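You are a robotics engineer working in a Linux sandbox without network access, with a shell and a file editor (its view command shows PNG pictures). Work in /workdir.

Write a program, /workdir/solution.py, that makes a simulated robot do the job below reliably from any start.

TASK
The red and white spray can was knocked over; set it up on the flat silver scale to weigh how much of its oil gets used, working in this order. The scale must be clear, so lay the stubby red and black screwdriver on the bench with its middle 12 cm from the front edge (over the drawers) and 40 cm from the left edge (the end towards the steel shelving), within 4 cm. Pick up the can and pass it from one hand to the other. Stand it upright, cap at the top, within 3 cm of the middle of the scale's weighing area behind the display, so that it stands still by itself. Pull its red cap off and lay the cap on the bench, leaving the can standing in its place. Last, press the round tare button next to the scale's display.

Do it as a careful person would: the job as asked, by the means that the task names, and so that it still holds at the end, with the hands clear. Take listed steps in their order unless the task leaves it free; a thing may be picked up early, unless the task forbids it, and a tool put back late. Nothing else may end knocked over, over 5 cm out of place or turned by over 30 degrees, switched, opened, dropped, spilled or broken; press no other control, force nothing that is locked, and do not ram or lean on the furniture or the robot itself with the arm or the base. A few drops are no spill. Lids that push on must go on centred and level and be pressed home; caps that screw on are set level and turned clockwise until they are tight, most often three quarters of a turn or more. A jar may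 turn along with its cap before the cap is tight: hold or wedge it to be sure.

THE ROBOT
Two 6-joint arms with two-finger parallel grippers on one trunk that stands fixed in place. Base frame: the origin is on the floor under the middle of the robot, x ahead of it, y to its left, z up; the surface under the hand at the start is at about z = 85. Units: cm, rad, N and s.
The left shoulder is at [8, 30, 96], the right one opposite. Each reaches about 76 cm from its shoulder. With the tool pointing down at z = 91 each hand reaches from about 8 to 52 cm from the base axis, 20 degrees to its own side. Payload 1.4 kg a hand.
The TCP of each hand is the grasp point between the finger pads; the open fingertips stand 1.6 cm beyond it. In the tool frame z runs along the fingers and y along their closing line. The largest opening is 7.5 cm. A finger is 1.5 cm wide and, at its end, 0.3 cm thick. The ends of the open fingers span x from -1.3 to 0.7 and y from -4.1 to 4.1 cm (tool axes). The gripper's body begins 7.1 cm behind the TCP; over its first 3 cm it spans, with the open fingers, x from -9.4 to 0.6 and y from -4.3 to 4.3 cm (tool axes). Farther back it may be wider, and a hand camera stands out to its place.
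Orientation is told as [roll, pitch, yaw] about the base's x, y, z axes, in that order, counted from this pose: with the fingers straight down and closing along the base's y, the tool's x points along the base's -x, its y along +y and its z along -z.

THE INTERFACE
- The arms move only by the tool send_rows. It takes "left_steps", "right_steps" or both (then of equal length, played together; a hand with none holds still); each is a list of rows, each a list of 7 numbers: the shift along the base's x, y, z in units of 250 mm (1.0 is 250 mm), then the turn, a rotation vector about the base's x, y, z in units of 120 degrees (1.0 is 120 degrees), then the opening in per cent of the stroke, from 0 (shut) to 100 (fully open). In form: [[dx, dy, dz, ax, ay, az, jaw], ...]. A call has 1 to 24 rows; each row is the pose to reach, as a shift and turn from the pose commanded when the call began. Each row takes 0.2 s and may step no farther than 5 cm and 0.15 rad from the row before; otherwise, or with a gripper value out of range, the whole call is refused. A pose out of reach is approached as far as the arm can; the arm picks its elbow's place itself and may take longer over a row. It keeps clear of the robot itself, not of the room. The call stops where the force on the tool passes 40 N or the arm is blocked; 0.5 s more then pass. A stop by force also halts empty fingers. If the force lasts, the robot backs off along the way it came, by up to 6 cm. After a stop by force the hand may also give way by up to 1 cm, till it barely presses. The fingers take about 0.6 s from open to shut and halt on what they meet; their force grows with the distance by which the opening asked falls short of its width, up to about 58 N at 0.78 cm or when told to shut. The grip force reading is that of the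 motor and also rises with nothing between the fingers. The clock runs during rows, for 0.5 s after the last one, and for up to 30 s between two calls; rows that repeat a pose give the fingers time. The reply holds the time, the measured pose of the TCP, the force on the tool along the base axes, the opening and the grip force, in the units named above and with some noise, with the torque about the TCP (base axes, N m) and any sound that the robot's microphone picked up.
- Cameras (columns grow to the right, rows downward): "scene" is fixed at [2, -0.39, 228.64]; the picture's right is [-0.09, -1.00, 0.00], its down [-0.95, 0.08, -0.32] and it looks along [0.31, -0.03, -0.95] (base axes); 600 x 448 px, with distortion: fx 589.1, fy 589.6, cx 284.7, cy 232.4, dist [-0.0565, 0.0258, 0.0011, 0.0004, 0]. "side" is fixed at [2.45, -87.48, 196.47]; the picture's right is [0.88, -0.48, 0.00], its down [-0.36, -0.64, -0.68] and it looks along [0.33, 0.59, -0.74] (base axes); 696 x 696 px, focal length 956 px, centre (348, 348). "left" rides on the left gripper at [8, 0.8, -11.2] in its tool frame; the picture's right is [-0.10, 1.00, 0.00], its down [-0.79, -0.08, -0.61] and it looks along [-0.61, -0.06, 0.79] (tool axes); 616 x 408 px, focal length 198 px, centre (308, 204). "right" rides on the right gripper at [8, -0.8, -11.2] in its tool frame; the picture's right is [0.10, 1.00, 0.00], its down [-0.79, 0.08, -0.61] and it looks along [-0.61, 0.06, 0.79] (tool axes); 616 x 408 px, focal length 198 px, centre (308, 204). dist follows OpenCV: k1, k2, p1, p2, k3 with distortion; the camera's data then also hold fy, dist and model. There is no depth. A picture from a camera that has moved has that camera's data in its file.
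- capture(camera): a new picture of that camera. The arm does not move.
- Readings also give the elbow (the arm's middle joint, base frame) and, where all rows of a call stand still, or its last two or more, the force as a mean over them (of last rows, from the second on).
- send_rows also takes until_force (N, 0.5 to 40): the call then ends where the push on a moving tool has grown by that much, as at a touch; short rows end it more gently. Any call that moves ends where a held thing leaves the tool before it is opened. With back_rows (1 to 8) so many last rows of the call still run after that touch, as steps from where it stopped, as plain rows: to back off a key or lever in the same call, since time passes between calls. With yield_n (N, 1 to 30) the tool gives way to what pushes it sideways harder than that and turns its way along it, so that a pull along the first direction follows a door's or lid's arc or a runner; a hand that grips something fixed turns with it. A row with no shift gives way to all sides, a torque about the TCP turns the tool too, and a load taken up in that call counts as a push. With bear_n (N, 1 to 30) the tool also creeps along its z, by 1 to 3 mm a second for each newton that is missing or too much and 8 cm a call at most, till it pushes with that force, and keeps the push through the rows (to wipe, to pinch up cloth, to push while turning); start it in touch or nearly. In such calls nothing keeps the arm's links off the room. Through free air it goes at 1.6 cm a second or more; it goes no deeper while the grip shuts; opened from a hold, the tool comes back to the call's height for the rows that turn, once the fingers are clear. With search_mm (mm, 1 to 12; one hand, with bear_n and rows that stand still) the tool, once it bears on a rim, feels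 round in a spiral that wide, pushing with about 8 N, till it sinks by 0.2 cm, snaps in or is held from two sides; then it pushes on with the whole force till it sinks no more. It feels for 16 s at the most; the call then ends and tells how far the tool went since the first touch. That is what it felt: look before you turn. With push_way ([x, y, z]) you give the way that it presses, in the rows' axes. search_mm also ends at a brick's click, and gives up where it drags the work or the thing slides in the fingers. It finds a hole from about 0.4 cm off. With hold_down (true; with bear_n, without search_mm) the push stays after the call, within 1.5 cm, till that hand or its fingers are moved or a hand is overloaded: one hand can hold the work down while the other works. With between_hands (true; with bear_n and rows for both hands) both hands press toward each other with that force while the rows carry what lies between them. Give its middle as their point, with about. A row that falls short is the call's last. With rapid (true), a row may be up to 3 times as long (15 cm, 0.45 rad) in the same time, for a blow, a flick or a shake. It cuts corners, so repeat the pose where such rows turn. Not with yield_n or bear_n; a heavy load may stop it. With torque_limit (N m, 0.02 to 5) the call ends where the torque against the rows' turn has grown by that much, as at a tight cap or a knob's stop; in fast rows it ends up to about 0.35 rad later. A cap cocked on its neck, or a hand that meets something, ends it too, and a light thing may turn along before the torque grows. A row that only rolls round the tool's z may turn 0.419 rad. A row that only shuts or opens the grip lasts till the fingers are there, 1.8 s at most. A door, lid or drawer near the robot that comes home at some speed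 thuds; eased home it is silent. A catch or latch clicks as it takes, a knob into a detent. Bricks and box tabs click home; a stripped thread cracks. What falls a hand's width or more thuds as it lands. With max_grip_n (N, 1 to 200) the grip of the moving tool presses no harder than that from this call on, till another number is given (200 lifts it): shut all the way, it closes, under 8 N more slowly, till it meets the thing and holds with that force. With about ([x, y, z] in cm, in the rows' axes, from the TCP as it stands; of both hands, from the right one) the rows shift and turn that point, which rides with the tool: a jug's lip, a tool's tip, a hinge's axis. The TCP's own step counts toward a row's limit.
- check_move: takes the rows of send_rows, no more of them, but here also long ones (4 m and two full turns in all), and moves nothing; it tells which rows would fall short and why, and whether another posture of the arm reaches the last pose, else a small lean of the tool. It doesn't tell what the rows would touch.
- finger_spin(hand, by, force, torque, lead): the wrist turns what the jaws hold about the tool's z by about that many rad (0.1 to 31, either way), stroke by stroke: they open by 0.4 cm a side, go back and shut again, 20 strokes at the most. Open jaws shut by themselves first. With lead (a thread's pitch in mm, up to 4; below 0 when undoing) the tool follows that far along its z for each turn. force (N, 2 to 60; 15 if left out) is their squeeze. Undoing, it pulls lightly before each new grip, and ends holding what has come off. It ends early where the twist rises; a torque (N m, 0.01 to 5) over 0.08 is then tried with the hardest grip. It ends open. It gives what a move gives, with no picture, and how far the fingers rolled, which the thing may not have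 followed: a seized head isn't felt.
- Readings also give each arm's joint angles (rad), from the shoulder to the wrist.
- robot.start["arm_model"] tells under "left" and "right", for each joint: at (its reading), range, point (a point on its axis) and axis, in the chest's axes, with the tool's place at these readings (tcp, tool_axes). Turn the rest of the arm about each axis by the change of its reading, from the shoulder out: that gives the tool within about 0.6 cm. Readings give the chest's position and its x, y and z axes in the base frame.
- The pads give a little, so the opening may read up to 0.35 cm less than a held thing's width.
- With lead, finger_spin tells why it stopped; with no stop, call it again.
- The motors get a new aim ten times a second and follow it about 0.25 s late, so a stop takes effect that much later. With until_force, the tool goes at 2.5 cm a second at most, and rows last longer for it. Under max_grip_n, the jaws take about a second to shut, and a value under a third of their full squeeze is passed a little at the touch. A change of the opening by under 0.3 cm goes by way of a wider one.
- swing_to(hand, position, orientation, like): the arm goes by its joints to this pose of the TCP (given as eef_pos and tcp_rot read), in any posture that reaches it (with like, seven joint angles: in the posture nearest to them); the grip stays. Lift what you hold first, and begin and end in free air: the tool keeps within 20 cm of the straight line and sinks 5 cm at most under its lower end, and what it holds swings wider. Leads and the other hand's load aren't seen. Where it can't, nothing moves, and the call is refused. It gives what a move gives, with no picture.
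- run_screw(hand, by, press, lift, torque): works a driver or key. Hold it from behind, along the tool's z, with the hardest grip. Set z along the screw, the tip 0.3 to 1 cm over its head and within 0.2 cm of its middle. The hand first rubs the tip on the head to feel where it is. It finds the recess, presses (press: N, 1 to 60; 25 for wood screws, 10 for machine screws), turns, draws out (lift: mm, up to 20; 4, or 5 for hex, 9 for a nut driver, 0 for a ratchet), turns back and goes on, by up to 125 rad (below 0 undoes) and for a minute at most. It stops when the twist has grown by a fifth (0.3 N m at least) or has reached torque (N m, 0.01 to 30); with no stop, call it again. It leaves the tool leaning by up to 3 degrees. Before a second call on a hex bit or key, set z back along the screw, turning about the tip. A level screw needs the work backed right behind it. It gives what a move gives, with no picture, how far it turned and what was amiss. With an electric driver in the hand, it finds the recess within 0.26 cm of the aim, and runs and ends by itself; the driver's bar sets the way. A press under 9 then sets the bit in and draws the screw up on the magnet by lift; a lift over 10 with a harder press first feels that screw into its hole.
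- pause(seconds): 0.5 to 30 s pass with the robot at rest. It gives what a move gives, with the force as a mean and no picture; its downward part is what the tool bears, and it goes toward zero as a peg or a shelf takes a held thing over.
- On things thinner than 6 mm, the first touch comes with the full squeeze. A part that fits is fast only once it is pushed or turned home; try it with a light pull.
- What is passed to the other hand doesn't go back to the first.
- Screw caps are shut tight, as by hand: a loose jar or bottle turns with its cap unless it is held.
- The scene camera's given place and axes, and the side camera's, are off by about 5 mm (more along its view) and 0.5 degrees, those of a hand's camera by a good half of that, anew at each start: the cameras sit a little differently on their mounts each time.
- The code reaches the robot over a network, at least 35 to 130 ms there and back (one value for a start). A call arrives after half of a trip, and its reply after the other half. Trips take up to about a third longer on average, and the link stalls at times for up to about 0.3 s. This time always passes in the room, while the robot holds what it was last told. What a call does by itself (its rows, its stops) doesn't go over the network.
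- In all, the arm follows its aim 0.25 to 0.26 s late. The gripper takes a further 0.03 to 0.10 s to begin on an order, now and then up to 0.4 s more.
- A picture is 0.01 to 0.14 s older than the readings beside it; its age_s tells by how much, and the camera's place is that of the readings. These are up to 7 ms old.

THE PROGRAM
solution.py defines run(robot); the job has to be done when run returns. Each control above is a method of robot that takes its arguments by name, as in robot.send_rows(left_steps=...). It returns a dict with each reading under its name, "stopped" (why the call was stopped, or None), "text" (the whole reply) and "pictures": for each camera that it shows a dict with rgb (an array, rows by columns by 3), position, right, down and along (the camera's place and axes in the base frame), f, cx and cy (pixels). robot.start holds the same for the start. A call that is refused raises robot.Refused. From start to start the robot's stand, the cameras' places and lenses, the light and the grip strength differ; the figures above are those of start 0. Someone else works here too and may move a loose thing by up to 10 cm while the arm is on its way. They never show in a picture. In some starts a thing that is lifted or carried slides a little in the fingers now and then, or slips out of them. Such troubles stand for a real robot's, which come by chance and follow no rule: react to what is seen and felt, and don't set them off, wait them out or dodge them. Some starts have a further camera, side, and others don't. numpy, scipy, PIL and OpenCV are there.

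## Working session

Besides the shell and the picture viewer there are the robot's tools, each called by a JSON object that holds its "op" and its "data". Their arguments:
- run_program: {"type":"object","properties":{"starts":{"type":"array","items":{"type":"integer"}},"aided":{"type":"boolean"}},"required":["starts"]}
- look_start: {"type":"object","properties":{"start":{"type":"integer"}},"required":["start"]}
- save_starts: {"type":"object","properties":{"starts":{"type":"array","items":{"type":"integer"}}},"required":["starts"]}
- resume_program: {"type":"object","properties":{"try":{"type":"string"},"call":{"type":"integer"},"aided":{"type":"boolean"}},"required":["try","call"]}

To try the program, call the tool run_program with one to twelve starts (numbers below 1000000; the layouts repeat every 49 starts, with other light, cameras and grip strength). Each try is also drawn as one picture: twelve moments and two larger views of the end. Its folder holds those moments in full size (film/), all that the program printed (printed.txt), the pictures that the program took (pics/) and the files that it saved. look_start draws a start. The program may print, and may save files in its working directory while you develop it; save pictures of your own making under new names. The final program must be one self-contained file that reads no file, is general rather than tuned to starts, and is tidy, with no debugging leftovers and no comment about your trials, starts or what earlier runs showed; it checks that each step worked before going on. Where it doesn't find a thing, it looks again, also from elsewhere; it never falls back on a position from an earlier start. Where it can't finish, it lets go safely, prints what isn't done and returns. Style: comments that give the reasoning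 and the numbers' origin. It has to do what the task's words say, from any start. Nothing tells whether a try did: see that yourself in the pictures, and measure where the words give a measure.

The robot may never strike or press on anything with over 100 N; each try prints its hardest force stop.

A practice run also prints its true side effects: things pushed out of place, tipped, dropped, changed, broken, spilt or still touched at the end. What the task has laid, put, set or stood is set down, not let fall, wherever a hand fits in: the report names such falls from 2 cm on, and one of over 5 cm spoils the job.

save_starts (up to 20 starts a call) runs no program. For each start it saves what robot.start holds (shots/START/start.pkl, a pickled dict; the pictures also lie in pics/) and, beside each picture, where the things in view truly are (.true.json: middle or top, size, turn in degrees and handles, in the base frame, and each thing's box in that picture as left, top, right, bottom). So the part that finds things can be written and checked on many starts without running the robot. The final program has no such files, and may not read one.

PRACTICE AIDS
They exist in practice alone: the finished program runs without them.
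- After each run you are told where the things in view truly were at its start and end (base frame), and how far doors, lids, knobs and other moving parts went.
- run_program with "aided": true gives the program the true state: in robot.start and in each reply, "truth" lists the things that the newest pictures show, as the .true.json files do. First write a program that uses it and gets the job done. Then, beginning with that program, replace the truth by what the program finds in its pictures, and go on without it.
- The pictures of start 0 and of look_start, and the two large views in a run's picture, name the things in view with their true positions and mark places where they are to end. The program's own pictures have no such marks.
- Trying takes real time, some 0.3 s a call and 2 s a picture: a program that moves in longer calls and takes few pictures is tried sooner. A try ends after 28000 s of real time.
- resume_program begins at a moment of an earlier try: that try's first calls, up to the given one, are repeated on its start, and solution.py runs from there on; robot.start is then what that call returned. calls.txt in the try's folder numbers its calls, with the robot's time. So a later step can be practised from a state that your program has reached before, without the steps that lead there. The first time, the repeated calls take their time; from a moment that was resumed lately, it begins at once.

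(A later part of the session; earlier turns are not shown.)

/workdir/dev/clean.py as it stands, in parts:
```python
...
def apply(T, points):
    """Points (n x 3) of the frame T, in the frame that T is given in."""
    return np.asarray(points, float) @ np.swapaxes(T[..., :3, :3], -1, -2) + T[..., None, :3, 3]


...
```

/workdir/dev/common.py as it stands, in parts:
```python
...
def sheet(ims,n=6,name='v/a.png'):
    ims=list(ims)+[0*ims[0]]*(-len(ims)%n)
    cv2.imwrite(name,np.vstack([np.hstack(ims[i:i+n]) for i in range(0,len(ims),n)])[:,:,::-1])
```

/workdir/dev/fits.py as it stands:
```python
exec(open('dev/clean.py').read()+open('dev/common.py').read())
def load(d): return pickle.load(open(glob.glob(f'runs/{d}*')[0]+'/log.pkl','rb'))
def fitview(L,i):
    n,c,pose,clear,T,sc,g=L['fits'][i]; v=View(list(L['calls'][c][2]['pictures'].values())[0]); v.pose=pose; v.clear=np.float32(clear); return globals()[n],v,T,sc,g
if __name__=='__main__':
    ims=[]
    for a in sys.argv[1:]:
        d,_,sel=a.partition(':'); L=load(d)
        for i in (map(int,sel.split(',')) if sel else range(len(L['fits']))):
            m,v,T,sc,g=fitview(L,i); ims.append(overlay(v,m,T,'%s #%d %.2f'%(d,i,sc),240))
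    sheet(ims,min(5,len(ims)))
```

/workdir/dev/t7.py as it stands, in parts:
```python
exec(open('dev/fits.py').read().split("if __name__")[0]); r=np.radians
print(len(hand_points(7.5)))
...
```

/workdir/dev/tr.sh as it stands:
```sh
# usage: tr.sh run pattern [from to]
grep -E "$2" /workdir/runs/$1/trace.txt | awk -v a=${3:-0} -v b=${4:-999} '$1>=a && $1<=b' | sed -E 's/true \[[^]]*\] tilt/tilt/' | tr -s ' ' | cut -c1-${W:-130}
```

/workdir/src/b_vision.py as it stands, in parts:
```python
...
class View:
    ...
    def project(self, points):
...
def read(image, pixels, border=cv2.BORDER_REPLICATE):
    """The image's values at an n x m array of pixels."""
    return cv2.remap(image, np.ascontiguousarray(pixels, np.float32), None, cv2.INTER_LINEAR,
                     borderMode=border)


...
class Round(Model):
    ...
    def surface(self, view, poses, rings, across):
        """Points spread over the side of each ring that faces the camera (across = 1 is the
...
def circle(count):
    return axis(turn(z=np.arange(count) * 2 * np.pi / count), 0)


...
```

{"op": "run_program", "data": {"starts": [1,2,3,5], "aided": true}}

```text
start 1: the program ran to its end; ended at 377 s after 174 calls; force stops 0; side effects: none; picture: runs/012_start1/film.png
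truly, at the start (base frame, cm): stubby screwdriver middle [62.8, -5.0, 88.4], turned -90.0 degrees; loading bench top [68.5, -7.5, 85.0], turned -90.0 degrees; penetrating oil can middle [64.4, -37.6, 88.3], turned -150.0 degrees; parts scale pan top [64.8, -5.0, 86.8], turned -90.0 degrees; parts scale tare button middle [54.4, -10.5, 86.9], slid to -0.0 (shut 0.0, open 0.2); oilstone middle [51.2, -38.2, 86.2], turned -1.0 degrees; sponge middle [60.0, 35.0, 86.6]; tape measure middle [59.0, -20.0, 88.3], turned -90.0 degrees; clamp drawer middle [55.1, -36.0, 72.1], slid to 0.0 (shut 0.0, open 38.0); tool drawer middle [55.1, 21.0, 72.1], slid to 0.0 (shut 0.0, open 38.0); job card middle [70.5, -31.0, 85.1], turned -86.0 degrees; lid middle [67.9, -43.9, 88.3], turned -150.0 degrees; aluminium offcut middle [69.2, 47.0, 86.1], turned -90.0 degrees; parts scale middle [63.0, -5.0, 85.9], turned -90.0 degrees; aluminium offcut middle [71.0, 43.9, 85.8], turned -90.0 degrees; scrap tin middle [71.0, 46.0, 88.0], turned -90.0 degrees
truly, at the end (base frame, cm): stubby screwdriver middle [48.7, 15.9, 86.6], turned 6.0 degrees; loading bench top [68.5, -7.5, 85.0], turned -90.0 degrees; penetrating oil can middle [65.2, -5.3, 94.9], turned 41.0 degrees; parts scale pan top [64.8, -5.0, 86.8], turned -90.0 degrees; parts scale tare button middle [54.4, -10.5, 86.9], slid to -0.0 (shut 0.0, open 0.2); oilstone middle [51.2, -38.2, 86.2], turned -1.0 degrees; sponge middle [60.0, 35.0, 86.6]; tape measure middle [59.0, -20.0, 88.3], turned -90.0 degrees; clamp drawer middle [55.1, -36.0, 72.1], slid to 0.0 (shut 0.0, open 38.0); aluminium offcut middle [69.2, 47.0, 86.1], turned -90.0 degrees; inspection stamp middle [71.0, -46.5, 88.5], turned -148.0 degrees; ink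 pad middle [67.5, -56.0, 85.6], turned -93.0 degrees
truly, parts that move: parts scale tare button slides from 0 (shut) to 2 (open) mm: -0 at the start, -0 to -0 on the way, -0 at the end; clamp drawer slides from 0 (shut) to 380 (open) mm: 0 at the start, 0 to 0 on the way, 0 at the end; tool drawer slides from 0 (shut) to 380 (open) mm: 0 at the start, 0 to 0 on the way, 0 at the end; chuck lever turns from 0 (shut) to 100 (open) degrees: 90.3 at the start, 90.3 to 90.3 on the way, 90.3 at the end; right chuck jaw slides from 0 (shut) to 10 (open) mm: 7.9 at the start, 7.9 to 7.9 on the way, 7.9 at the end; left chuck jaw slides from 0 (shut) to 10 (open) mm: 7.9 at the start, 7.9 to 7.9 on the way, 7.9 at the end; rear chuck jaw slides from 0 (shut) to 10 (open) mm: 7.9 at the start, 7.9 to 7.9 on the way, 7.9 at the end
While pulling the cap off: the can is not where it was.
While pulling the cap off: the can is not where it was.
While pulling the cap off: there is no way to get both hands on the can.
While pulling the cap off: there is no way to get both hands on the can.
While pulling the cap off: there is no way to get both hands on the can.
While pulling the cap off: there is no way to get both hands on the can.
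While pulling the cap off: there is no way to get both hands on the can.
While pulling the cap off: there is no way to get both hands on the can.
While pulling the cap off: there is no way to get both hands on the can.
While pulling the cap off: there is no way to get both hands on the can.
While pulling the cap off: there is no way to get both hands on the can.
While pulling the cap off: there is no way to get both hands on the can.
Not done: pulling the cap off; laying the cap on the bench; checking that the screwdriver is still in its place; checking that the can is still in its place; pressing the tare button.

start 2: the program ran to its end; ended at 156 s after 90 calls; force stops 0; side effects: none; picture: runs/012_start2/film.png
truly, at the start (base frame, cm): stubby screwdriver middle [57.8, -10.0, 88.4], turned -90.0 degrees; loading bench top [63.5, -12.5, 85.0], turned -90.0 degrees; penetrating oil can middle [59.4, -42.6, 88.3], turned -150.0 degrees; parts scale pan top [59.8, -10.0, 86.8], turned -90.0 degrees; parts scale tare button middle [49.4, -15.5, 86.9], slid to -0.0 (shut 0.0, open 0.2); oilstone middle [46.2, -43.2, 86.2], turned -1.0 degrees; tape measure middle [54.0, -25.0, 88.3], turned -90.0 degrees; sponge middle [55.0, 30.0, 86.6]; clamp drawer middle [50.1, -41.0, 72.1], slid to 0.0 (shut 0.0, open 38.0); tool drawer middle [50.1, 16.0, 72.1], slid to 0.0 (shut 0.0, open 38.0); job card middle [65.5, -36.0, 85.1], turned -86.0 degrees; aluminium offcut middle [64.2, 42.0, 86.1], turned -90.0 degrees; parts scale middle [58.0, -10.0, 85.9], turned -90.0 degrees; scrap tin middle [66.0, 41.0, 88.0], turned -90.0 degrees; lid middle [62.9, -48.9, 88.3], turned -150.0 degrees; aluminium offcut middle [67.8, 42.1, 85.9], turned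 -90.0 degrees
truly, at the end (base frame, cm): stubby screwdriver middle [57.8, -10.0, 88.4], turned -90.0 degrees; loading bench top [63.5, -12.5, 85.0], turned -90.0 degrees; penetrating oil can middle [59.4, -42.6, 88.3], turned -150.0 degrees; parts scale pan top [59.8, -10.0, 86.8], turned -90.0 degrees; parts scale tare button middle [49.4, -15.5, 86.9], slid to -0.0 (shut 0.0, open 0.2); oilstone middle [46.2, -43.2, 86.2], turned -1.0 degrees; tape measure middle [54.0, -25.0, 88.3], turned -90.0 degrees; sponge middle [55.0, 30.0, 86.6]; lid middle [62.9, -48.9, 88.3], turned -150.0 degrees; clamp drawer middle [50.1, -41.0, 72.1], slid to 0.0 (shut 0.0, open 38.0); aluminium offcut middle [64.2, 42.0, 86.1], turned -90.0 degrees; scrap tin middle [66.0, 41.0, 88.0], turned -90.0 degrees; job card middle [65.5, -36.0, 85.1], turned -86.0 degrees; inspection stamp middle [66.0, -51.5, 88.5], turned -148.0 degrees; aluminium offcut middle [67.8, 42.1, 85.9], turned -90.0 degrees; ink pad middle [62.5, -61.0, 85.6], turned -93.0 degrees
truly, parts that move: parts scale tare button slides from 0 (shut) to 2 (open) mm: -0 at the start, -0 to -0 on the way, -0 at the end; clamp drawer slides from 0 (shut) to 380 (open) mm: 0 at the start, 0 to 0 on the way, 0 at the end; tool drawer slides from 0 (shut) to 380 (open) mm: 0 at the start, 0 to 0 on the way, 0 at the end; chuck lever turns from 0 (shut) to 100 (open) degrees: 90.3 at the start, 90.3 to 90.3 on the way, 90.3 at the end; right chuck jaw slides from 0 (shut) to 10 (open) mm: 7.9 at the start, 7.9 to 7.9 on the way, 7.9 at the end; left chuck jaw slides from 0 (shut) to 10 (open) mm: 7.9 at the start, 7.9 to 7.9 on the way, 7.9 at the end; rear chuck jaw slides from 0 (shut) to 10 (open) mm: 7.9 at the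 start, 7.9 to 7.9 on the way, 7.9 at the end
While laying the screwdriver in its place: the screwdriver is not where it was.
While laying the screwdriver in its place: the screwdriver is not where it was.
While laying the screwdriver in its place: the screwdriver is not where it was.
While laying the screwdriver in its place: the screwdriver is not where it was.
While laying the screwdriver in its place: the screwdriver is not where it was.
While laying the screwdriver in its place: the screwdriver is not where it was.
While laying the screwdriver in its place: the screwdriver is not where it was.
While laying the screwdriver in its place: the screwdriver is not where it was.
While laying the screwdriver in its place: the screwdriver is not where it was.
While laying the screwdriver in its place: the screwdriver is not where it was.
While laying the screwdriver in its place: the screwdriver is not where it was.
While laying the screwdriver in its place: the screwdriver is not where it was.
Not done: laying the screwdriver in its place; passing the can and standing it on the scale; pulling the cap off; laying the cap on the bench; checking that the screwdriver is still in its place; checking that the can is still in its place; pressing the tare button.

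start 3: the program ran to its end; ended at 304 s after 138 calls; force stops 0; side effects: none; picture: runs/012_start3/film.png
truly, at the start (base frame, cm): stubby screwdriver middle [52.8, -5.0, 88.4], turned -90.0 degrees; loading bench top [58.5, -7.5, 85.0], turned -90.0 degrees; penetrating oil can middle [54.4, -37.6, 88.3], turned -150.0 degrees; parts scale pan top [54.8, -5.0, 86.8], turned -90.0 degrees; parts scale tare button middle [44.4, -10.5, 86.9], slid to -0.0 (shut 0.0, open 0.2); oilstone middle [41.2, -38.2, 86.2], turned -1.0 degrees; sponge middle [50.0, 35.0, 86.6]; tape measure middle [49.0, -20.0, 88.3], turned -90.0 degrees; clamp drawer middle [45.1, -36.0, 72.1], slid to 0.0 (shut 0.0, open 38.0); tool drawer middle [45.1, 21.0, 72.1], slid to 0.0 (shut 0.0, open 38.0); job card middle [60.5, -31.0, 85.1], turned -86.0 degrees; lid middle [57.9, -43.9, 88.3], turned -150.0 degrees; aluminium offcut middle [61.0, 43.9, 85.8], turned -90.0 degrees; aluminium offcut middle [59.2, 47.0, 86.1], turned -90.0 degrees; scrap tin middle [61.0, 46.0, 88.0], turned -90.0 degrees; inspection stamp middle [61.0, -46.5, 88.5], turned -148.0 degrees
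truly, at the end (base frame, cm): stubby screwdriver middle [52.8, -5.0, 88.4], turned -90.0 degrees; loading bench top [58.5, -7.5, 85.0], turned -90.0 degrees; penetrating oil can middle [54.4, -37.6, 88.3], turned -150.0 degrees; parts scale pan top [54.8, -5.0, 86.8], turned -90.0 degrees; parts scale tare button middle [44.4, -10.5, 86.9], slid to -0.0 (shut 0.0, open 0.2); oilstone middle [41.2, -38.2, 86.2], turned -1.0 degrees; sponge middle [50.0, 35.0, 86.6]; tape measure middle [49.0, -20.0, 88.3], turned -90.0 degrees; lid middle [57.9, -43.9, 88.3], turned -150.0 degrees; aluminium offcut middle [59.2, 47.0, 86.1], turned -90.0 degrees; scrap tin middle [61.0, 46.0, 88.0], turned -90.0 degrees; clamp drawer middle [45.1, -36.0, 72.1], slid to 0.0 (shut 0.0, open 38.0); aluminium offcut middle [61.0, 43.9, 85.8], turned -90.0 degrees; inspection stamp middle [61.0, -46.5, 88.5], turned -148.0 degrees; job card middle [60.5, -31.0, 85.1], turned -86.0 degrees; aluminium offcut middle [62.8, 47.1, 85.9], turned -90.0 degrees
truly, parts that move: parts scale tare button slides from 0 (shut) to 2 (open) mm: -0 at the start, -0 to -0 on the way, -0 at the end; clamp drawer slides from 0 (shut) to 380 (open) mm: 0 at the start, 0 to 0 on the way, 0 at the end; tool drawer slides from 0 (shut) to 380 (open) mm: 0 at the start, 0 to 0 on the way, 0 at the end; chuck lever turns from 0 (shut) to 100 (open) degrees: 90.3 at the start, 90.3 to 90.3 on the way, 90.3 at the end; right chuck jaw slides from 0 (shut) to 10 (open) mm: 7.9 at the start, 7.9 to 7.9 on the way, 7.9 at the end; left chuck jaw slides from 0 (shut) to 10 (open) mm: 7.9 at the start, 7.9 to 7.9 on the way, 7.9 at the end; rear chuck jaw slides from 0 (shut) to 10 (open) mm: 7.9 at the start, 7.9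 to 7.9 on the way, 7.9 at the end
While laying the screwdriver in its place: the screwdriver is not where it was.
While laying the screwdriver in its place: the screwdriver is not where it was.
While laying the screwdriver in its place: the screwdriver is not where it was.
While laying the screwdriver in its place: the screwdriver is not where it was.
While laying the screwdriver in its place: the screwdriver is not where it was.
While laying the screwdriver in its place: the screwdriver is not where it was.
While laying the screwdriver in its place: the screwdriver is not where it was.
While laying the screwdriver in its place: the screwdriver is not where it was.
While laying the screwdriver in its place: the screwdriver is not where it was.
While laying the screwdriver in its place: the screwdriver is not where it was.
While laying the screwdriver in its place: the screwdriver is not where it was.
While laying the screwdriver in its place: the screwdriver is not where it was.
Not done: laying the screwdriver in its place; passing the can and standing it on the scale; pulling the cap off; laying the cap on the bench; checking that the screwdriver is still in its place; checking that the can is still in its place; pressing the tare button.

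start 5: the program ran to its end; ended at 293 s after 138 calls; force stops 0; side effects: none; picture: runs/012_start5/film.png
truly, at the start (base frame, cm): stubby screwdriver middle [57.8, 0.0, 88.4], turned -90.0 degrees; loading bench top [63.5, -2.5, 85.0], turned -90.0 degrees; penetrating oil can middle [59.4, -32.6, 88.3], turned -150.0 degrees; parts scale pan top [59.8, 0.0, 86.8], turned -90.0 degrees; parts scale tare button middle [49.4, -5.5, 86.9], slid to -0.0 (shut 0.0, open 0.2); oilstone middle [46.2, -33.2, 86.2], turned -1.0 degrees; sponge middle [55.0, 40.0, 86.6]; tool drawer middle [50.1, 26.0, 72.1], slid to 0.0 (shut 0.0, open 38.0); clamp drawer middle [50.1, -31.0, 72.1], slid to 0.0 (shut 0.0, open 38.0); tape measure middle [54.0, -15.0, 88.3], turned -90.0 degrees; chuck lever middle [63.9, 15.1, 89.6], turned to 90.3 degrees (shut 0.0, open 100.0); aluminium offcut middle [66.0, 48.9, 85.8], turned -90.0 degrees; left chuck jaw middle [71.8, 24.8, 91.1], slid to 0.79 (shut 0.0, open 1.0); aluminium offcut middle [64.2, 52.0, 86.1], turned -90.0 degrees; scrap tin middle [66.0, 51.0, 88.0], turned -90.0 degrees; lid middle [62.9, -38.9, 88.3], turned -150.0 degrees
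truly, at the end (base frame, cm): stubby screwdriver middle [57.8, 0.0, 88.4], turned -90.0 degrees; loading bench top [63.5, -2.5, 85.0], turned -90.0 degrees; penetrating oil can middle [59.4, -32.6, 88.3], turned -150.0 degrees; parts scale pan top [59.8, 0.0, 86.8], turned -90.0 degrees; parts scale tare button middle [49.4, -5.5, 86.9], slid to -0.0 (shut 0.0, open 0.2); oilstone middle [46.2, -33.2, 86.2], turned -1.0 degrees; sponge middle [55.0, 40.0, 86.6]; lid middle [62.9, -38.9, 88.3], turned -150.0 degrees; tape measure middle [54.0, -15.0, 88.3], turned -90.0 degrees; ink pad middle [62.5, -51.0, 85.6], turned -93.0 degrees; clamp drawer middle [50.1, -31.0, 72.1], slid to 0.0 (shut 0.0, open 38.0); inspection stamp middle [66.0, -41.5, 88.5], turned -148.0 degrees; aluminium offcut middle [64.2, 52.0, 86.1], turned -90.0 degrees; tool drawer middle [50.1, 26.0, 72.1], slid to 0.0 (shut 0.0, open 38.0); scrap tin middle [66.0, 51.0, 88.0], turned -90.0 degrees; aluminium offcut middle [66.0, 48.9, 85.8], turned -90.0 degrees
truly, parts that move: parts scale tare button slides from 0 (shut) to 2 (open) mm: -0 at the start, -0 to -0 on the way, -0 at the end; tool drawer slides from 0 (shut) to 380 (open) mm: 0 at the start, 0 to 0 on the way, 0 at the end; clamp drawer slides from 0 (shut) to 380 (open) mm: 0 at the start, 0 to 0 on the way, 0 at the end; chuck lever turns from 0 (shut) to 100 (open) degrees: 90.3 at the start, 90.3 to 90.3 on the way, 90.3 at the end; left chuck jaw slides from 0 (shut) to 10 (open) mm: 7.9 at the start, 7.9 to 7.9 on the way, 7.9 at the end; right chuck jaw slides from 0 (shut) to 10 (open) mm: 7.9 at the start, 7.9 to 7.9 on the way, 7.9 at the end; rear chuck jaw slides from 0 (shut) to 10 (open) mm: 7.9 at the start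, 7.9 to 7.9 on the way, 7.9 at the end
While laying the screwdriver in its place: the screwdriver is not where it was.
While laying the screwdriver in its place: the screwdriver is not where it was.
While laying the screwdriver in its place: the screwdriver is not where it was.
While laying the screwdriver in its place: the screwdriver is not where it was.
While laying the screwdriver in its place: the screwdriver is not where it was.
While laying the screwdriver in its place: the screwdriver is not where it was.
While laying the screwdriver in its place: the screwdriver is not where it was.
While laying the screwdriver in its place: the screwdriver is not where it was.
While laying the screwdriver in its place: the screwdriver is not where it was.
While laying the screwdriver in its place: the screwdriver is not where it was.
While laying the screwdriver in its place: the screwdriver is not where it was.
While laying the screwdriver in its place: the screwdriver is not where it was.
Not done: laying the screwdriver in its place; passing the can and standing it on the scale; pulling the cap off; laying the cap on the bench; checking that the screwdriver is still in its place; checking that the can is still in its place; pressing the tare button.
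```

```bash
cd /workdir; for s in 2 3 5; do sh dev/tr.sh 012_start$s 'FIT|TROUB|rival|travel' 17 36; echo; done; sh dev/tr.sh 012_start1 'FIT|TROUB|rival|====' 0 125
```

```text
 18 l travel [ 31. 40. 105.] az20 p60 err [ 0.06 -0.08 -0.11] [0.3 0. 0. ] sp4.6 w 7.5
 19 FIT#3 scale 0.61 [ 57.9 -10. 86.8] az0 p-90 moved [-0. -0. 0.] 
 19 FIT#4 screwdriver 0.48 [ 54.6 -36.6 86.7] az-41 p-0 search tilt 0 est-true [ 0.41 -29.69 -1.67]
 20 r travel [ 46.7 -36.7 103. ] az-9 p60 err [0.13 0.07 0.1 ] [-0.3 0.2 -0. ] sp6.0 w 7.48
 21 .rival 0.46 [ 60. -37.9 86.7] az-39 p-0
 21 FIT#5 screwdriver 0.44 [ 60.2 -38. 86.7] az-38 p2 moved [ 5.7 -1.38 -0.11] tilt 0 est-true [ 6.17 -31. -1.84]
 21 TROUBLE the screwdriver is not where it was
 24 r travel [ 31. -40. 105.] az-20 p60 err [-0.05 0.16 -0.16] [-0.3 -0.2 -0.3] sp4.8 w 7.48
 25 FIT#6 scale 0.61 [ 57.9 -10. 86.8] az0 p-90 moved [-0. 0. 0.] 
 25 FIT#7 screwdriver 0.48 [ 54.6 -36.6 86.7] az-41 p-0 search tilt 0 est-true [ 0.41 -29.69 -1.67]
 26 r travel [ 46.7 -36.7 103. ] az-9 p60 err [-0.11 0.01 -0.04] [ 0.1 -0.1 0.3] sp6.0 w 7.48
 27 .rival 0.46 [ 60. -37.8 86.7] az-41 p-0
 27 FIT#8 screwdriver 0.47 [ 60.2 -38.1 86.8] az-40 p2 moved [ 5.64 -1.44 -0.08] tilt 0 est-true [ 6.08 -31.09 -1.83]
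 27 TROUBLE the screwdriver is not where it was
 30 r travel [ 31. -40. 105.] az-20 p60 err [-0.04 0.06 -0.12] [-0.3 -0.3 -0.3] sp4.8 w 7.48
 31 FIT#9 scale 0.61 [ 57.9 -10. 86.8] az0 p-90 moved [ 0. -0.01 0. ] 
 31 FIT#10 screwdriver 0.48 [ 54.6 -36.6 86.7] az-41 p-0 search tilt 0 est-true [ 0.42 -29.69 -1.67]
 32 r travel [ 46.7 -36.7 103. ] az-9 p60 err [0.07 0.06 0.04] [0.2 0.1 0.1] sp6.0 w 7.48
 33 .rival 0.47 [ 60. -38. 86.7] az-39 p-0
 33 FIT#11 screwdriver 0.47 [ 60.2 -38.1 86.7] az-39 p1 moved [ 5.61 -1.44 -0.11] tilt 0 est-true [ 6.07 -31.07 -1.82]
 33 TROUBLE the screwdriver is not where it was
 36 r travel [ 31. -40. 105.] az-20 p60 err [ 0.08 0.07 -0.08] [-0.3 -0.2 -0.3] sp4.8 w 7.48

 18 l travel [ 31. 40. 105.] az20 p60 err [0.07 0.05 0.08] [-0.4 0.4 -0.2] sp4.6 w 7.48
 19 FIT#3 scale 0.60 [53.1 -5.1 86.8] az0 p-90 moved [0. 0. 0.] 
 19 FIT#4 screwdriver 0.58 [53. -0.5 88.5] az-92 p-0 search tilt 0 est-true [ 0.06 -0.2 0.13]
 20 l travel [ 44.8 2.7 103. ] az-35 p50 err [ 0.04 0.05 -0.06] [-0.4 -0. -0.3] sp8.0 w 7.48
 21 .rival 0.62 [52.8 -0.2 88.5] az-95 p-0
 21 FIT#5 screwdriver 0.62 [52.8 -0.2 88.5] az-94 p1 moved [-0.3 0.25 -0.01] tilt 0 est-true [-0.32 0.06 0.09]
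 23 l travel [52.4 1. 94.1] az-87 p42 err [-0.08 0.15 -0.04] [-0.5 -0. 0.3] sp3.3 w 6.52
 24 .rival 0.39 [53.3 -3.2 88.5] az94 p-0
 24 FIT#6 screwdriver 0.39 [53.3 -3. 88.6] az93 p-1 moved [0.49 2.34 0.12] tilt 0 est-true [0.2 6.74 0.29]
 24 TROUBLE the screwdriver is not where it was
 28 l travel [ 31. 40. 105.] az20 p60 err [ 0.07 0.06 -0.08] [ 0.1 -0.2 -0.1] sp4.6 w 7.49
 29 FIT#7 scale 0.60 [53.1 -5.1 86.8] az0 p-90 moved [0. 0.01 0. ] 
 29 FIT#8 screwdriver 0.58 [53. -0.5 88.5] az-92 p-0 search tilt 0 est-true [ 0.06 -0.2 0.13]
 30 l travel [ 44.7 2.7 103. ] az-35 p50 err [-0.08 0.02 0.01] [-0.2 -0.3 -0.6] sp8.1 w 7.49
 31 .rival 0.61 [52.8 -0.1 88.5] az-95 p-0
 31 FIT#9 screwdriver 0.62 [52.8 -0.2 88.5] az-94 p1 moved [-0.28 0.25 -0.1 ] tilt 0 est-true [-0.3 0.05 0. ]
 33 l travel [52.4 1. 94. ] az-86 p42 err [0.07 0.02 0.03] [-0.2 -0.1 0. ] sp4.1 w 6.49
 34 .rival 0.39 [53.4 -2.9 88.5] az98 p-0
 34 FIT#10 screwdriver 0.40 [53.4 -2.9 88.5] az96 p-2 moved [0.44 2.48 0.12] tilt 0 est-true [0.04 6.86 0.22]
 34 TROUBLE the screwdriver is not where it was

 18 l travel [ 31. 40. 105.] az20 p60 err [ 0.12 0.2 -0.02] [ 0.1 0.3 -0.1] sp4.6 w 7.47
 19 FIT#3 scale 0.57 [58.1 0. 86.8] az0 p-90 moved [-0. -0. 0.] 
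 19 FIT#4 screwdriver 0.55 [58. 4.6 88.5] az-93 p-0 search tilt 0 est-true [-0. -0.11 0.13]
 20 l travel [ 49.1 6.8 103. ] az-28 p50 err [0.19 0.11 0.01] [-0.3 0.3 -0.3] sp7.1 w 7.47
 21 .rival 0.62 [57.7 4.8 88.5] az-95 p-0
 21 FIT#5 screwdriver 0.63 [58.1 4.6 88.2] az-94 p1 moved [-0.03 -0.02 -0.36] tilt 0 est-true [-0.09 -0.13 -0.27]
 23 l travel [57.4 6.2 93.3] az-82 p35 err [-0.2 0.16 -0.04] [-0.1 0.2 0.2] sp3.0 w 6.52
 24 .rival 0.38 [57.8 1.9 88.5] az88 p-0
 24 FIT#6 screwdriver 0.39 [58. 4.2 88.2] az-97 p2 moved [-0.16 -0.4 -0.01] tilt 0 est-true [-0.37 -0.52 -0.31]
 24 TROUBLE the screwdriver is not where it was
 28 l travel [ 31. 40. 105.] az20 p60 err [-0.08 0.14 -0.05] [-0.2 -0. -0.1] sp4.6 w 7.51
 29 FIT#7 scale 0.58 [58.1 0. 86.8] az0 p-90 moved [-0. -0. 0.] 
 29 FIT#8 screwdriver 0.56 [58. 4.6 88.5] az-93 p-0 search tilt 0 est-true [ 0. -0.11 0.13]
 30 l travel [ 49.1 6.8 103. ] az-28 p50 err [ 0.06 0. -0.3 ] [-0.1 0.1 -0.4] sp7.1 w 7.51
 31 .rival 0.63 [57.6 4.9 88.5] az-94 p-0
 31 FIT#9 screwdriver 0.64 [57.9 4.7 88.3] az-94 p1 moved [-0.14 0.06 -0.29] tilt 0 est-true [-0.17 -0.04 -0.2 ]
 33 l travel [57.2 6.1 93.5] az-81 p38 err [-0.03 0.05 -0.15] [-0.3 0. 0.3] sp3.0 w 6.48
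 34 .rival 0.38 [58.4 2.2 88.5] az104 p-0
 34 FIT#10 screwdriver 0.37 [58.1 4.5 88.3] az-96 p2 moved [ 0.06 -0.18 -0.08] tilt 0 est-true [-0.19 -0.22 -0.32]
 34 TROUBLE the screwdriver is not where it was

 0 ===== get_bearings
 5 FIT#0 scale 0.64 [62.4 -4. 86.8] az0 p-90 search 
 8 FIT#1 scale 0.53 [62.7 -5.6 87.9] az-114 p-90 search 
 12 FIT#2 scale 0.52 [63.2 -4.3 87.5] az42 p-90 search 
 17 ===== clear_scale
 19 FIT#3 scale 0.64 [63. -5. 86.8] az0 p-90 moved [0. 0. 0.] 
 19 FIT#4 screwdriver 0.58 [62.8 -0.3 88.5] az-91 p-0 search tilt 0 est-true [-0.09 -0.08 0.13]
 21 .rival 0.60 [62.8 -0.2 88.5] az-96 p-0
 21 FIT#5 screwdriver 0.62 [63.3 -0.5 88.2] az-94 p1 moved [ 0.35 -0.15 -0.4 ] tilt 0 est-true [ 0.13 -0.22 -0.31]
 24 .rival 0.50 [62.4 1.1 88.5] az-82 p-0
 24 FIT#6 screwdriver 0.52 [62.7 -0.3 88.4] az-82 p3 moved [-0.09 0.23 0.19] tilt 0 est-true [ 0.49 0.02 -0.19]
 43 .rival 0.55 [43.8 16.1 86.7] az6 p-0
 43 FIT#7 screwdriver 0.55 [43.9 16.1 86.6] az5 p1 moved [-0.59 0.11 -0.2 ] tilt 0 est-true [-0.02 0.56 -0.11]
 43 ===== stand_can
 45 FIT#8 scale 0.64 [63. -5. 86.8] az0 p-90 moved [ 0.01 -0. 0. ] 
 45 FIT#9 can 0.71 [ 60.4 -30.4 88.3] az-60 p-0 search tilt 90 est-true [0.05 0.22 0. ]
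 47 .rival 0.68 [ 60.3 -31.5 88.3] az-59 p-0
 47 FIT#10 can 0.71 [ 60.9 -31.5 87.7] az-60 p-1 moved [ 0.44 -1.12 -0.38] tilt 90 est-true [ 0.49 -0.9 -0.39]
 49 .rival 0.52 [ 69.1 -46.5 88.3] az120 p-0
 49 FIT#11 can 0.58 [ 60.6 -31.8 87.9] az-60 p-1 moved [-0.27 -0.29 0.13] tilt 90 est-true [ 0.21 -1.19 -0.26]
 52 .rival 0.51 [ 59.9 -31.1 88.3] az-60 p-0
 52 FIT#12 can 0.53 [ 60.5 -31.8 87.9] az-61 p-1 moved [-0.11 -0.09 0.01] tilt 90 est-true [ 0.11 -1.28 -0.24]
 57 FIT#13 can 0.48 [ 58.9 -30.3 93.6] az-60 p4 moved [-0.04 -0.01 0.15] tilt 90 est-true [ 0.12 -0.96 0.28]
 57 ===== hand_over
 61 FIT#14 can 0.42 [47.9 0.1 99.4] az49 p-48 moved [1.28 1.52 2.17] tilt 39 est-true [0.7 1.35 3.34]
 63 .rival 0.00 
 63 FIT#15 can 0.72 [46.4 -0.1 96. ] az48 p-51 moved [-1.59 -0.49 -3.11] tilt 39 est-true [-0.87 0.79 0.2 ]
 66 .rival 0.26 [63.7 16. 85. ] az0 p-90
 66 FIT#16 can 0.66 [46.4 -0.2 96.1] az46 p-51 moved [ 0.05 -0.22 0.09] tilt 39 est-true [-0.83 0.58 0.29]
 76 FIT#17 can 0.52 [46.4 -0.3 96.4] az44 p-52 moved [ 0.06 -0.2 0.06] tilt 39 est-true [-0.76 0.43 0.48]
 78 FIT#18 can 0.51 [65.1 -5.2 90.2] az134 p-88 moved [ 0.06 -0.06 -0.07] tilt 2 est-true [-0.2 0.17 0.78]
 87 .rival 0.53 [64.7 -5. 86.8] az0 p-90
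 87 FIT#19 can 0.72 [64.7 -5. 87.5] az26 p-90 moved [ 0.01 -0.03 0.67] tilt 0 est-true [-0.44 0.33 0.67]
 87 ===== pull_cap
 89 .rival 0.66 [ 52.7 -18.1 90.1] az83 p-0
 89 FIT#20 can 0.71 [ 52.9 -18.2 90.1] az84 p-1 moved [-10.95 -4.44 -6.09] tilt 0 est-true [-11.49 -4.82 -4.72]
 89 TROUBLE the can is not where it was
 89 ===== recover
 92 ===== get_bearings
 92 ===== clear_scale
 94 .rival 0.54 [43.5 15.9 86.7] az6 p-0
 94 FIT#21 screwdriver 0.55 [43.8 15.9 86.5] az4 p2 moved [-0.19 -0.23 -0.1 ] tilt 0 est-true [-0.2 0.31 -0.24]
 94 ===== stand_can
 96 .rival 0.65 [64.9 -5.1 86.8] az0 p-90
 96 FIT#22 can 0.66 [65. -5.2 86.7] az-56 p-90 moved [ 0.28 -0.25 -0.81] tilt 0 est-true [-0.16 0.09 -0.14]
 96 ===== pull_cap
 98 .rival 0.57 [64.6 -4.5 86.8] az0 p-90
 98 FIT#23 can 0.63 [64.7 -4.6 87. ] az136 p-90 moved [-0.37 0.63 0.3 ] tilt 0 est-true [-0.56 0.76 0.16]
101 .rival 0.60 [ 66.1 -27.4 88.3] az101 p-0
101 FIT#24 can 0.66 [ 66.9 -28.2 88.6] az102 p-2 moved [ 0.4 -15.1 -6.92] tilt 0 est-true [ -0.01 -15.03 -6.08]
101 TROUBLE the can is not where it was
101 ===== recover
104 ===== get_bearings
104 ===== clear_scale
106 .rival 0.54 [43.5 15.9 86.7] az5 p-0
106 FIT#25 screwdriver 0.56 [43.8 15.9 86.5] az5 p3 moved [ 0.08 0.01 -0.05] tilt 0 est-true [-0.12 0.33 -0.31]
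106 ===== stand_can
108 .rival 0.64 [65. -5.2 86.8] az0 p-90
108 FIT#26 can 0.66 [65.2 -5.3 86.5] az-51 p-89 moved [ 0.25 -0.18 -0.15] tilt 0 est-true [ 0.09 -0.1 -0.29]
108 ===== pull_cap
108 TROUBLE there is no way to get both hands on the can
108 ===== recover
111 ===== get_bearings
111 ===== clear_scale
113 .rival 0.54 [43.6 16. 86.7] az6 p-0
113 FIT#27 screwdriver 0.56 [43.9 15.9 86.5] az5 p3 moved [ 0.06 0.04 -0.05] tilt 0 est-true [-0.06 0.37 -0.38]
113 ===== stand_can
115 .rival 0.65 [65.1 -5.2 86.8] az0 p-90
115 FIT#28 can 0.66 [65.3 -5.3 86.5] az-49 p-89 moved [ 0.07 -0.03 -0.01] tilt 0 est-true [ 0.16 -0.12 -0.29]
115 ===== pull_cap
115 TROUBLE there is no way to get both hands on the can
115 ===== recover
118 ===== get_bearings
118 ===== clear_scale
120 .rival 0.55 [43.6 15.9 86.7] az6 p-0
120 FIT#29 screwdriver 0.56 [43.9 15.9 86.5] az5 p3 moved [ 0.03 -0.02 0.02] tilt 0 est-true [-0.03 0.36 -0.37]
120 ===== stand_can
122 .rival 0.64 [65. -5.2 86.8] az0 p-90
122 FIT#30 can 0.66 [65.3 -5.3 86.5] az-51 p-89 moved [ 0.05 -0.01 -0.02] tilt 0 est-true [ 0.21 -0.13 -0.31]
122 ===== pull_cap
122 TROUBLE there is no way to get both hands on the can
122 ===== recover
125 ===== get_bearings
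125 ===== clear_scale
```

```bash
cd /workdir; cat > dev/full.py <<'EOF'
exec(open('dev/fits.py').read().split("if __name__")[0])
ims=[]
for a in sys.argv[1:]:
    d,_,sel=a.partition(':'); L=load(d)
    for i in map(int,sel.split(',')):
        m,v,T,sc,g=fitview(L,i); im=np.uint8(255*(v.rgb/255)**.75); im[v.clear==0]=im[v.clear==0]*.6+[0,0,60]
        for X,col in ((g,(255,255,0)),(T,(0,255,0))):
            if X is None or not isinstance(m,Round): continue
            P=np.vstack([apply(X,m.surface(v,X[None],r,a)[0][0]) for r,a in((m.rings,np.array([-1,1])),(m.seams,m.ACROSS))])
            for p in np.clip(v.project(P),-999,999): cv2.circle(im,(int(p[0]*16),int(p[1]*16)),20,col,-1,cv2.LINE_AA,4)
        im=cv2.resize(im[::-1,::-1] if im.shape[0]==408 else im,(520,344),interpolation=cv2.INTER_AREA); cv2.putText(im,'%s #%d %.2f'%(d,i,sc),(3,14),0,.5,(255,255,0),1,cv2.LINE_AA); ims.append(im)
sheet(ims,min(3,len(ims)))
EOF
python dev/full.py 012_start1:11,12,13,14,17,20,24 012_start2:4 012_start5:6
```

```text
(no output)
```

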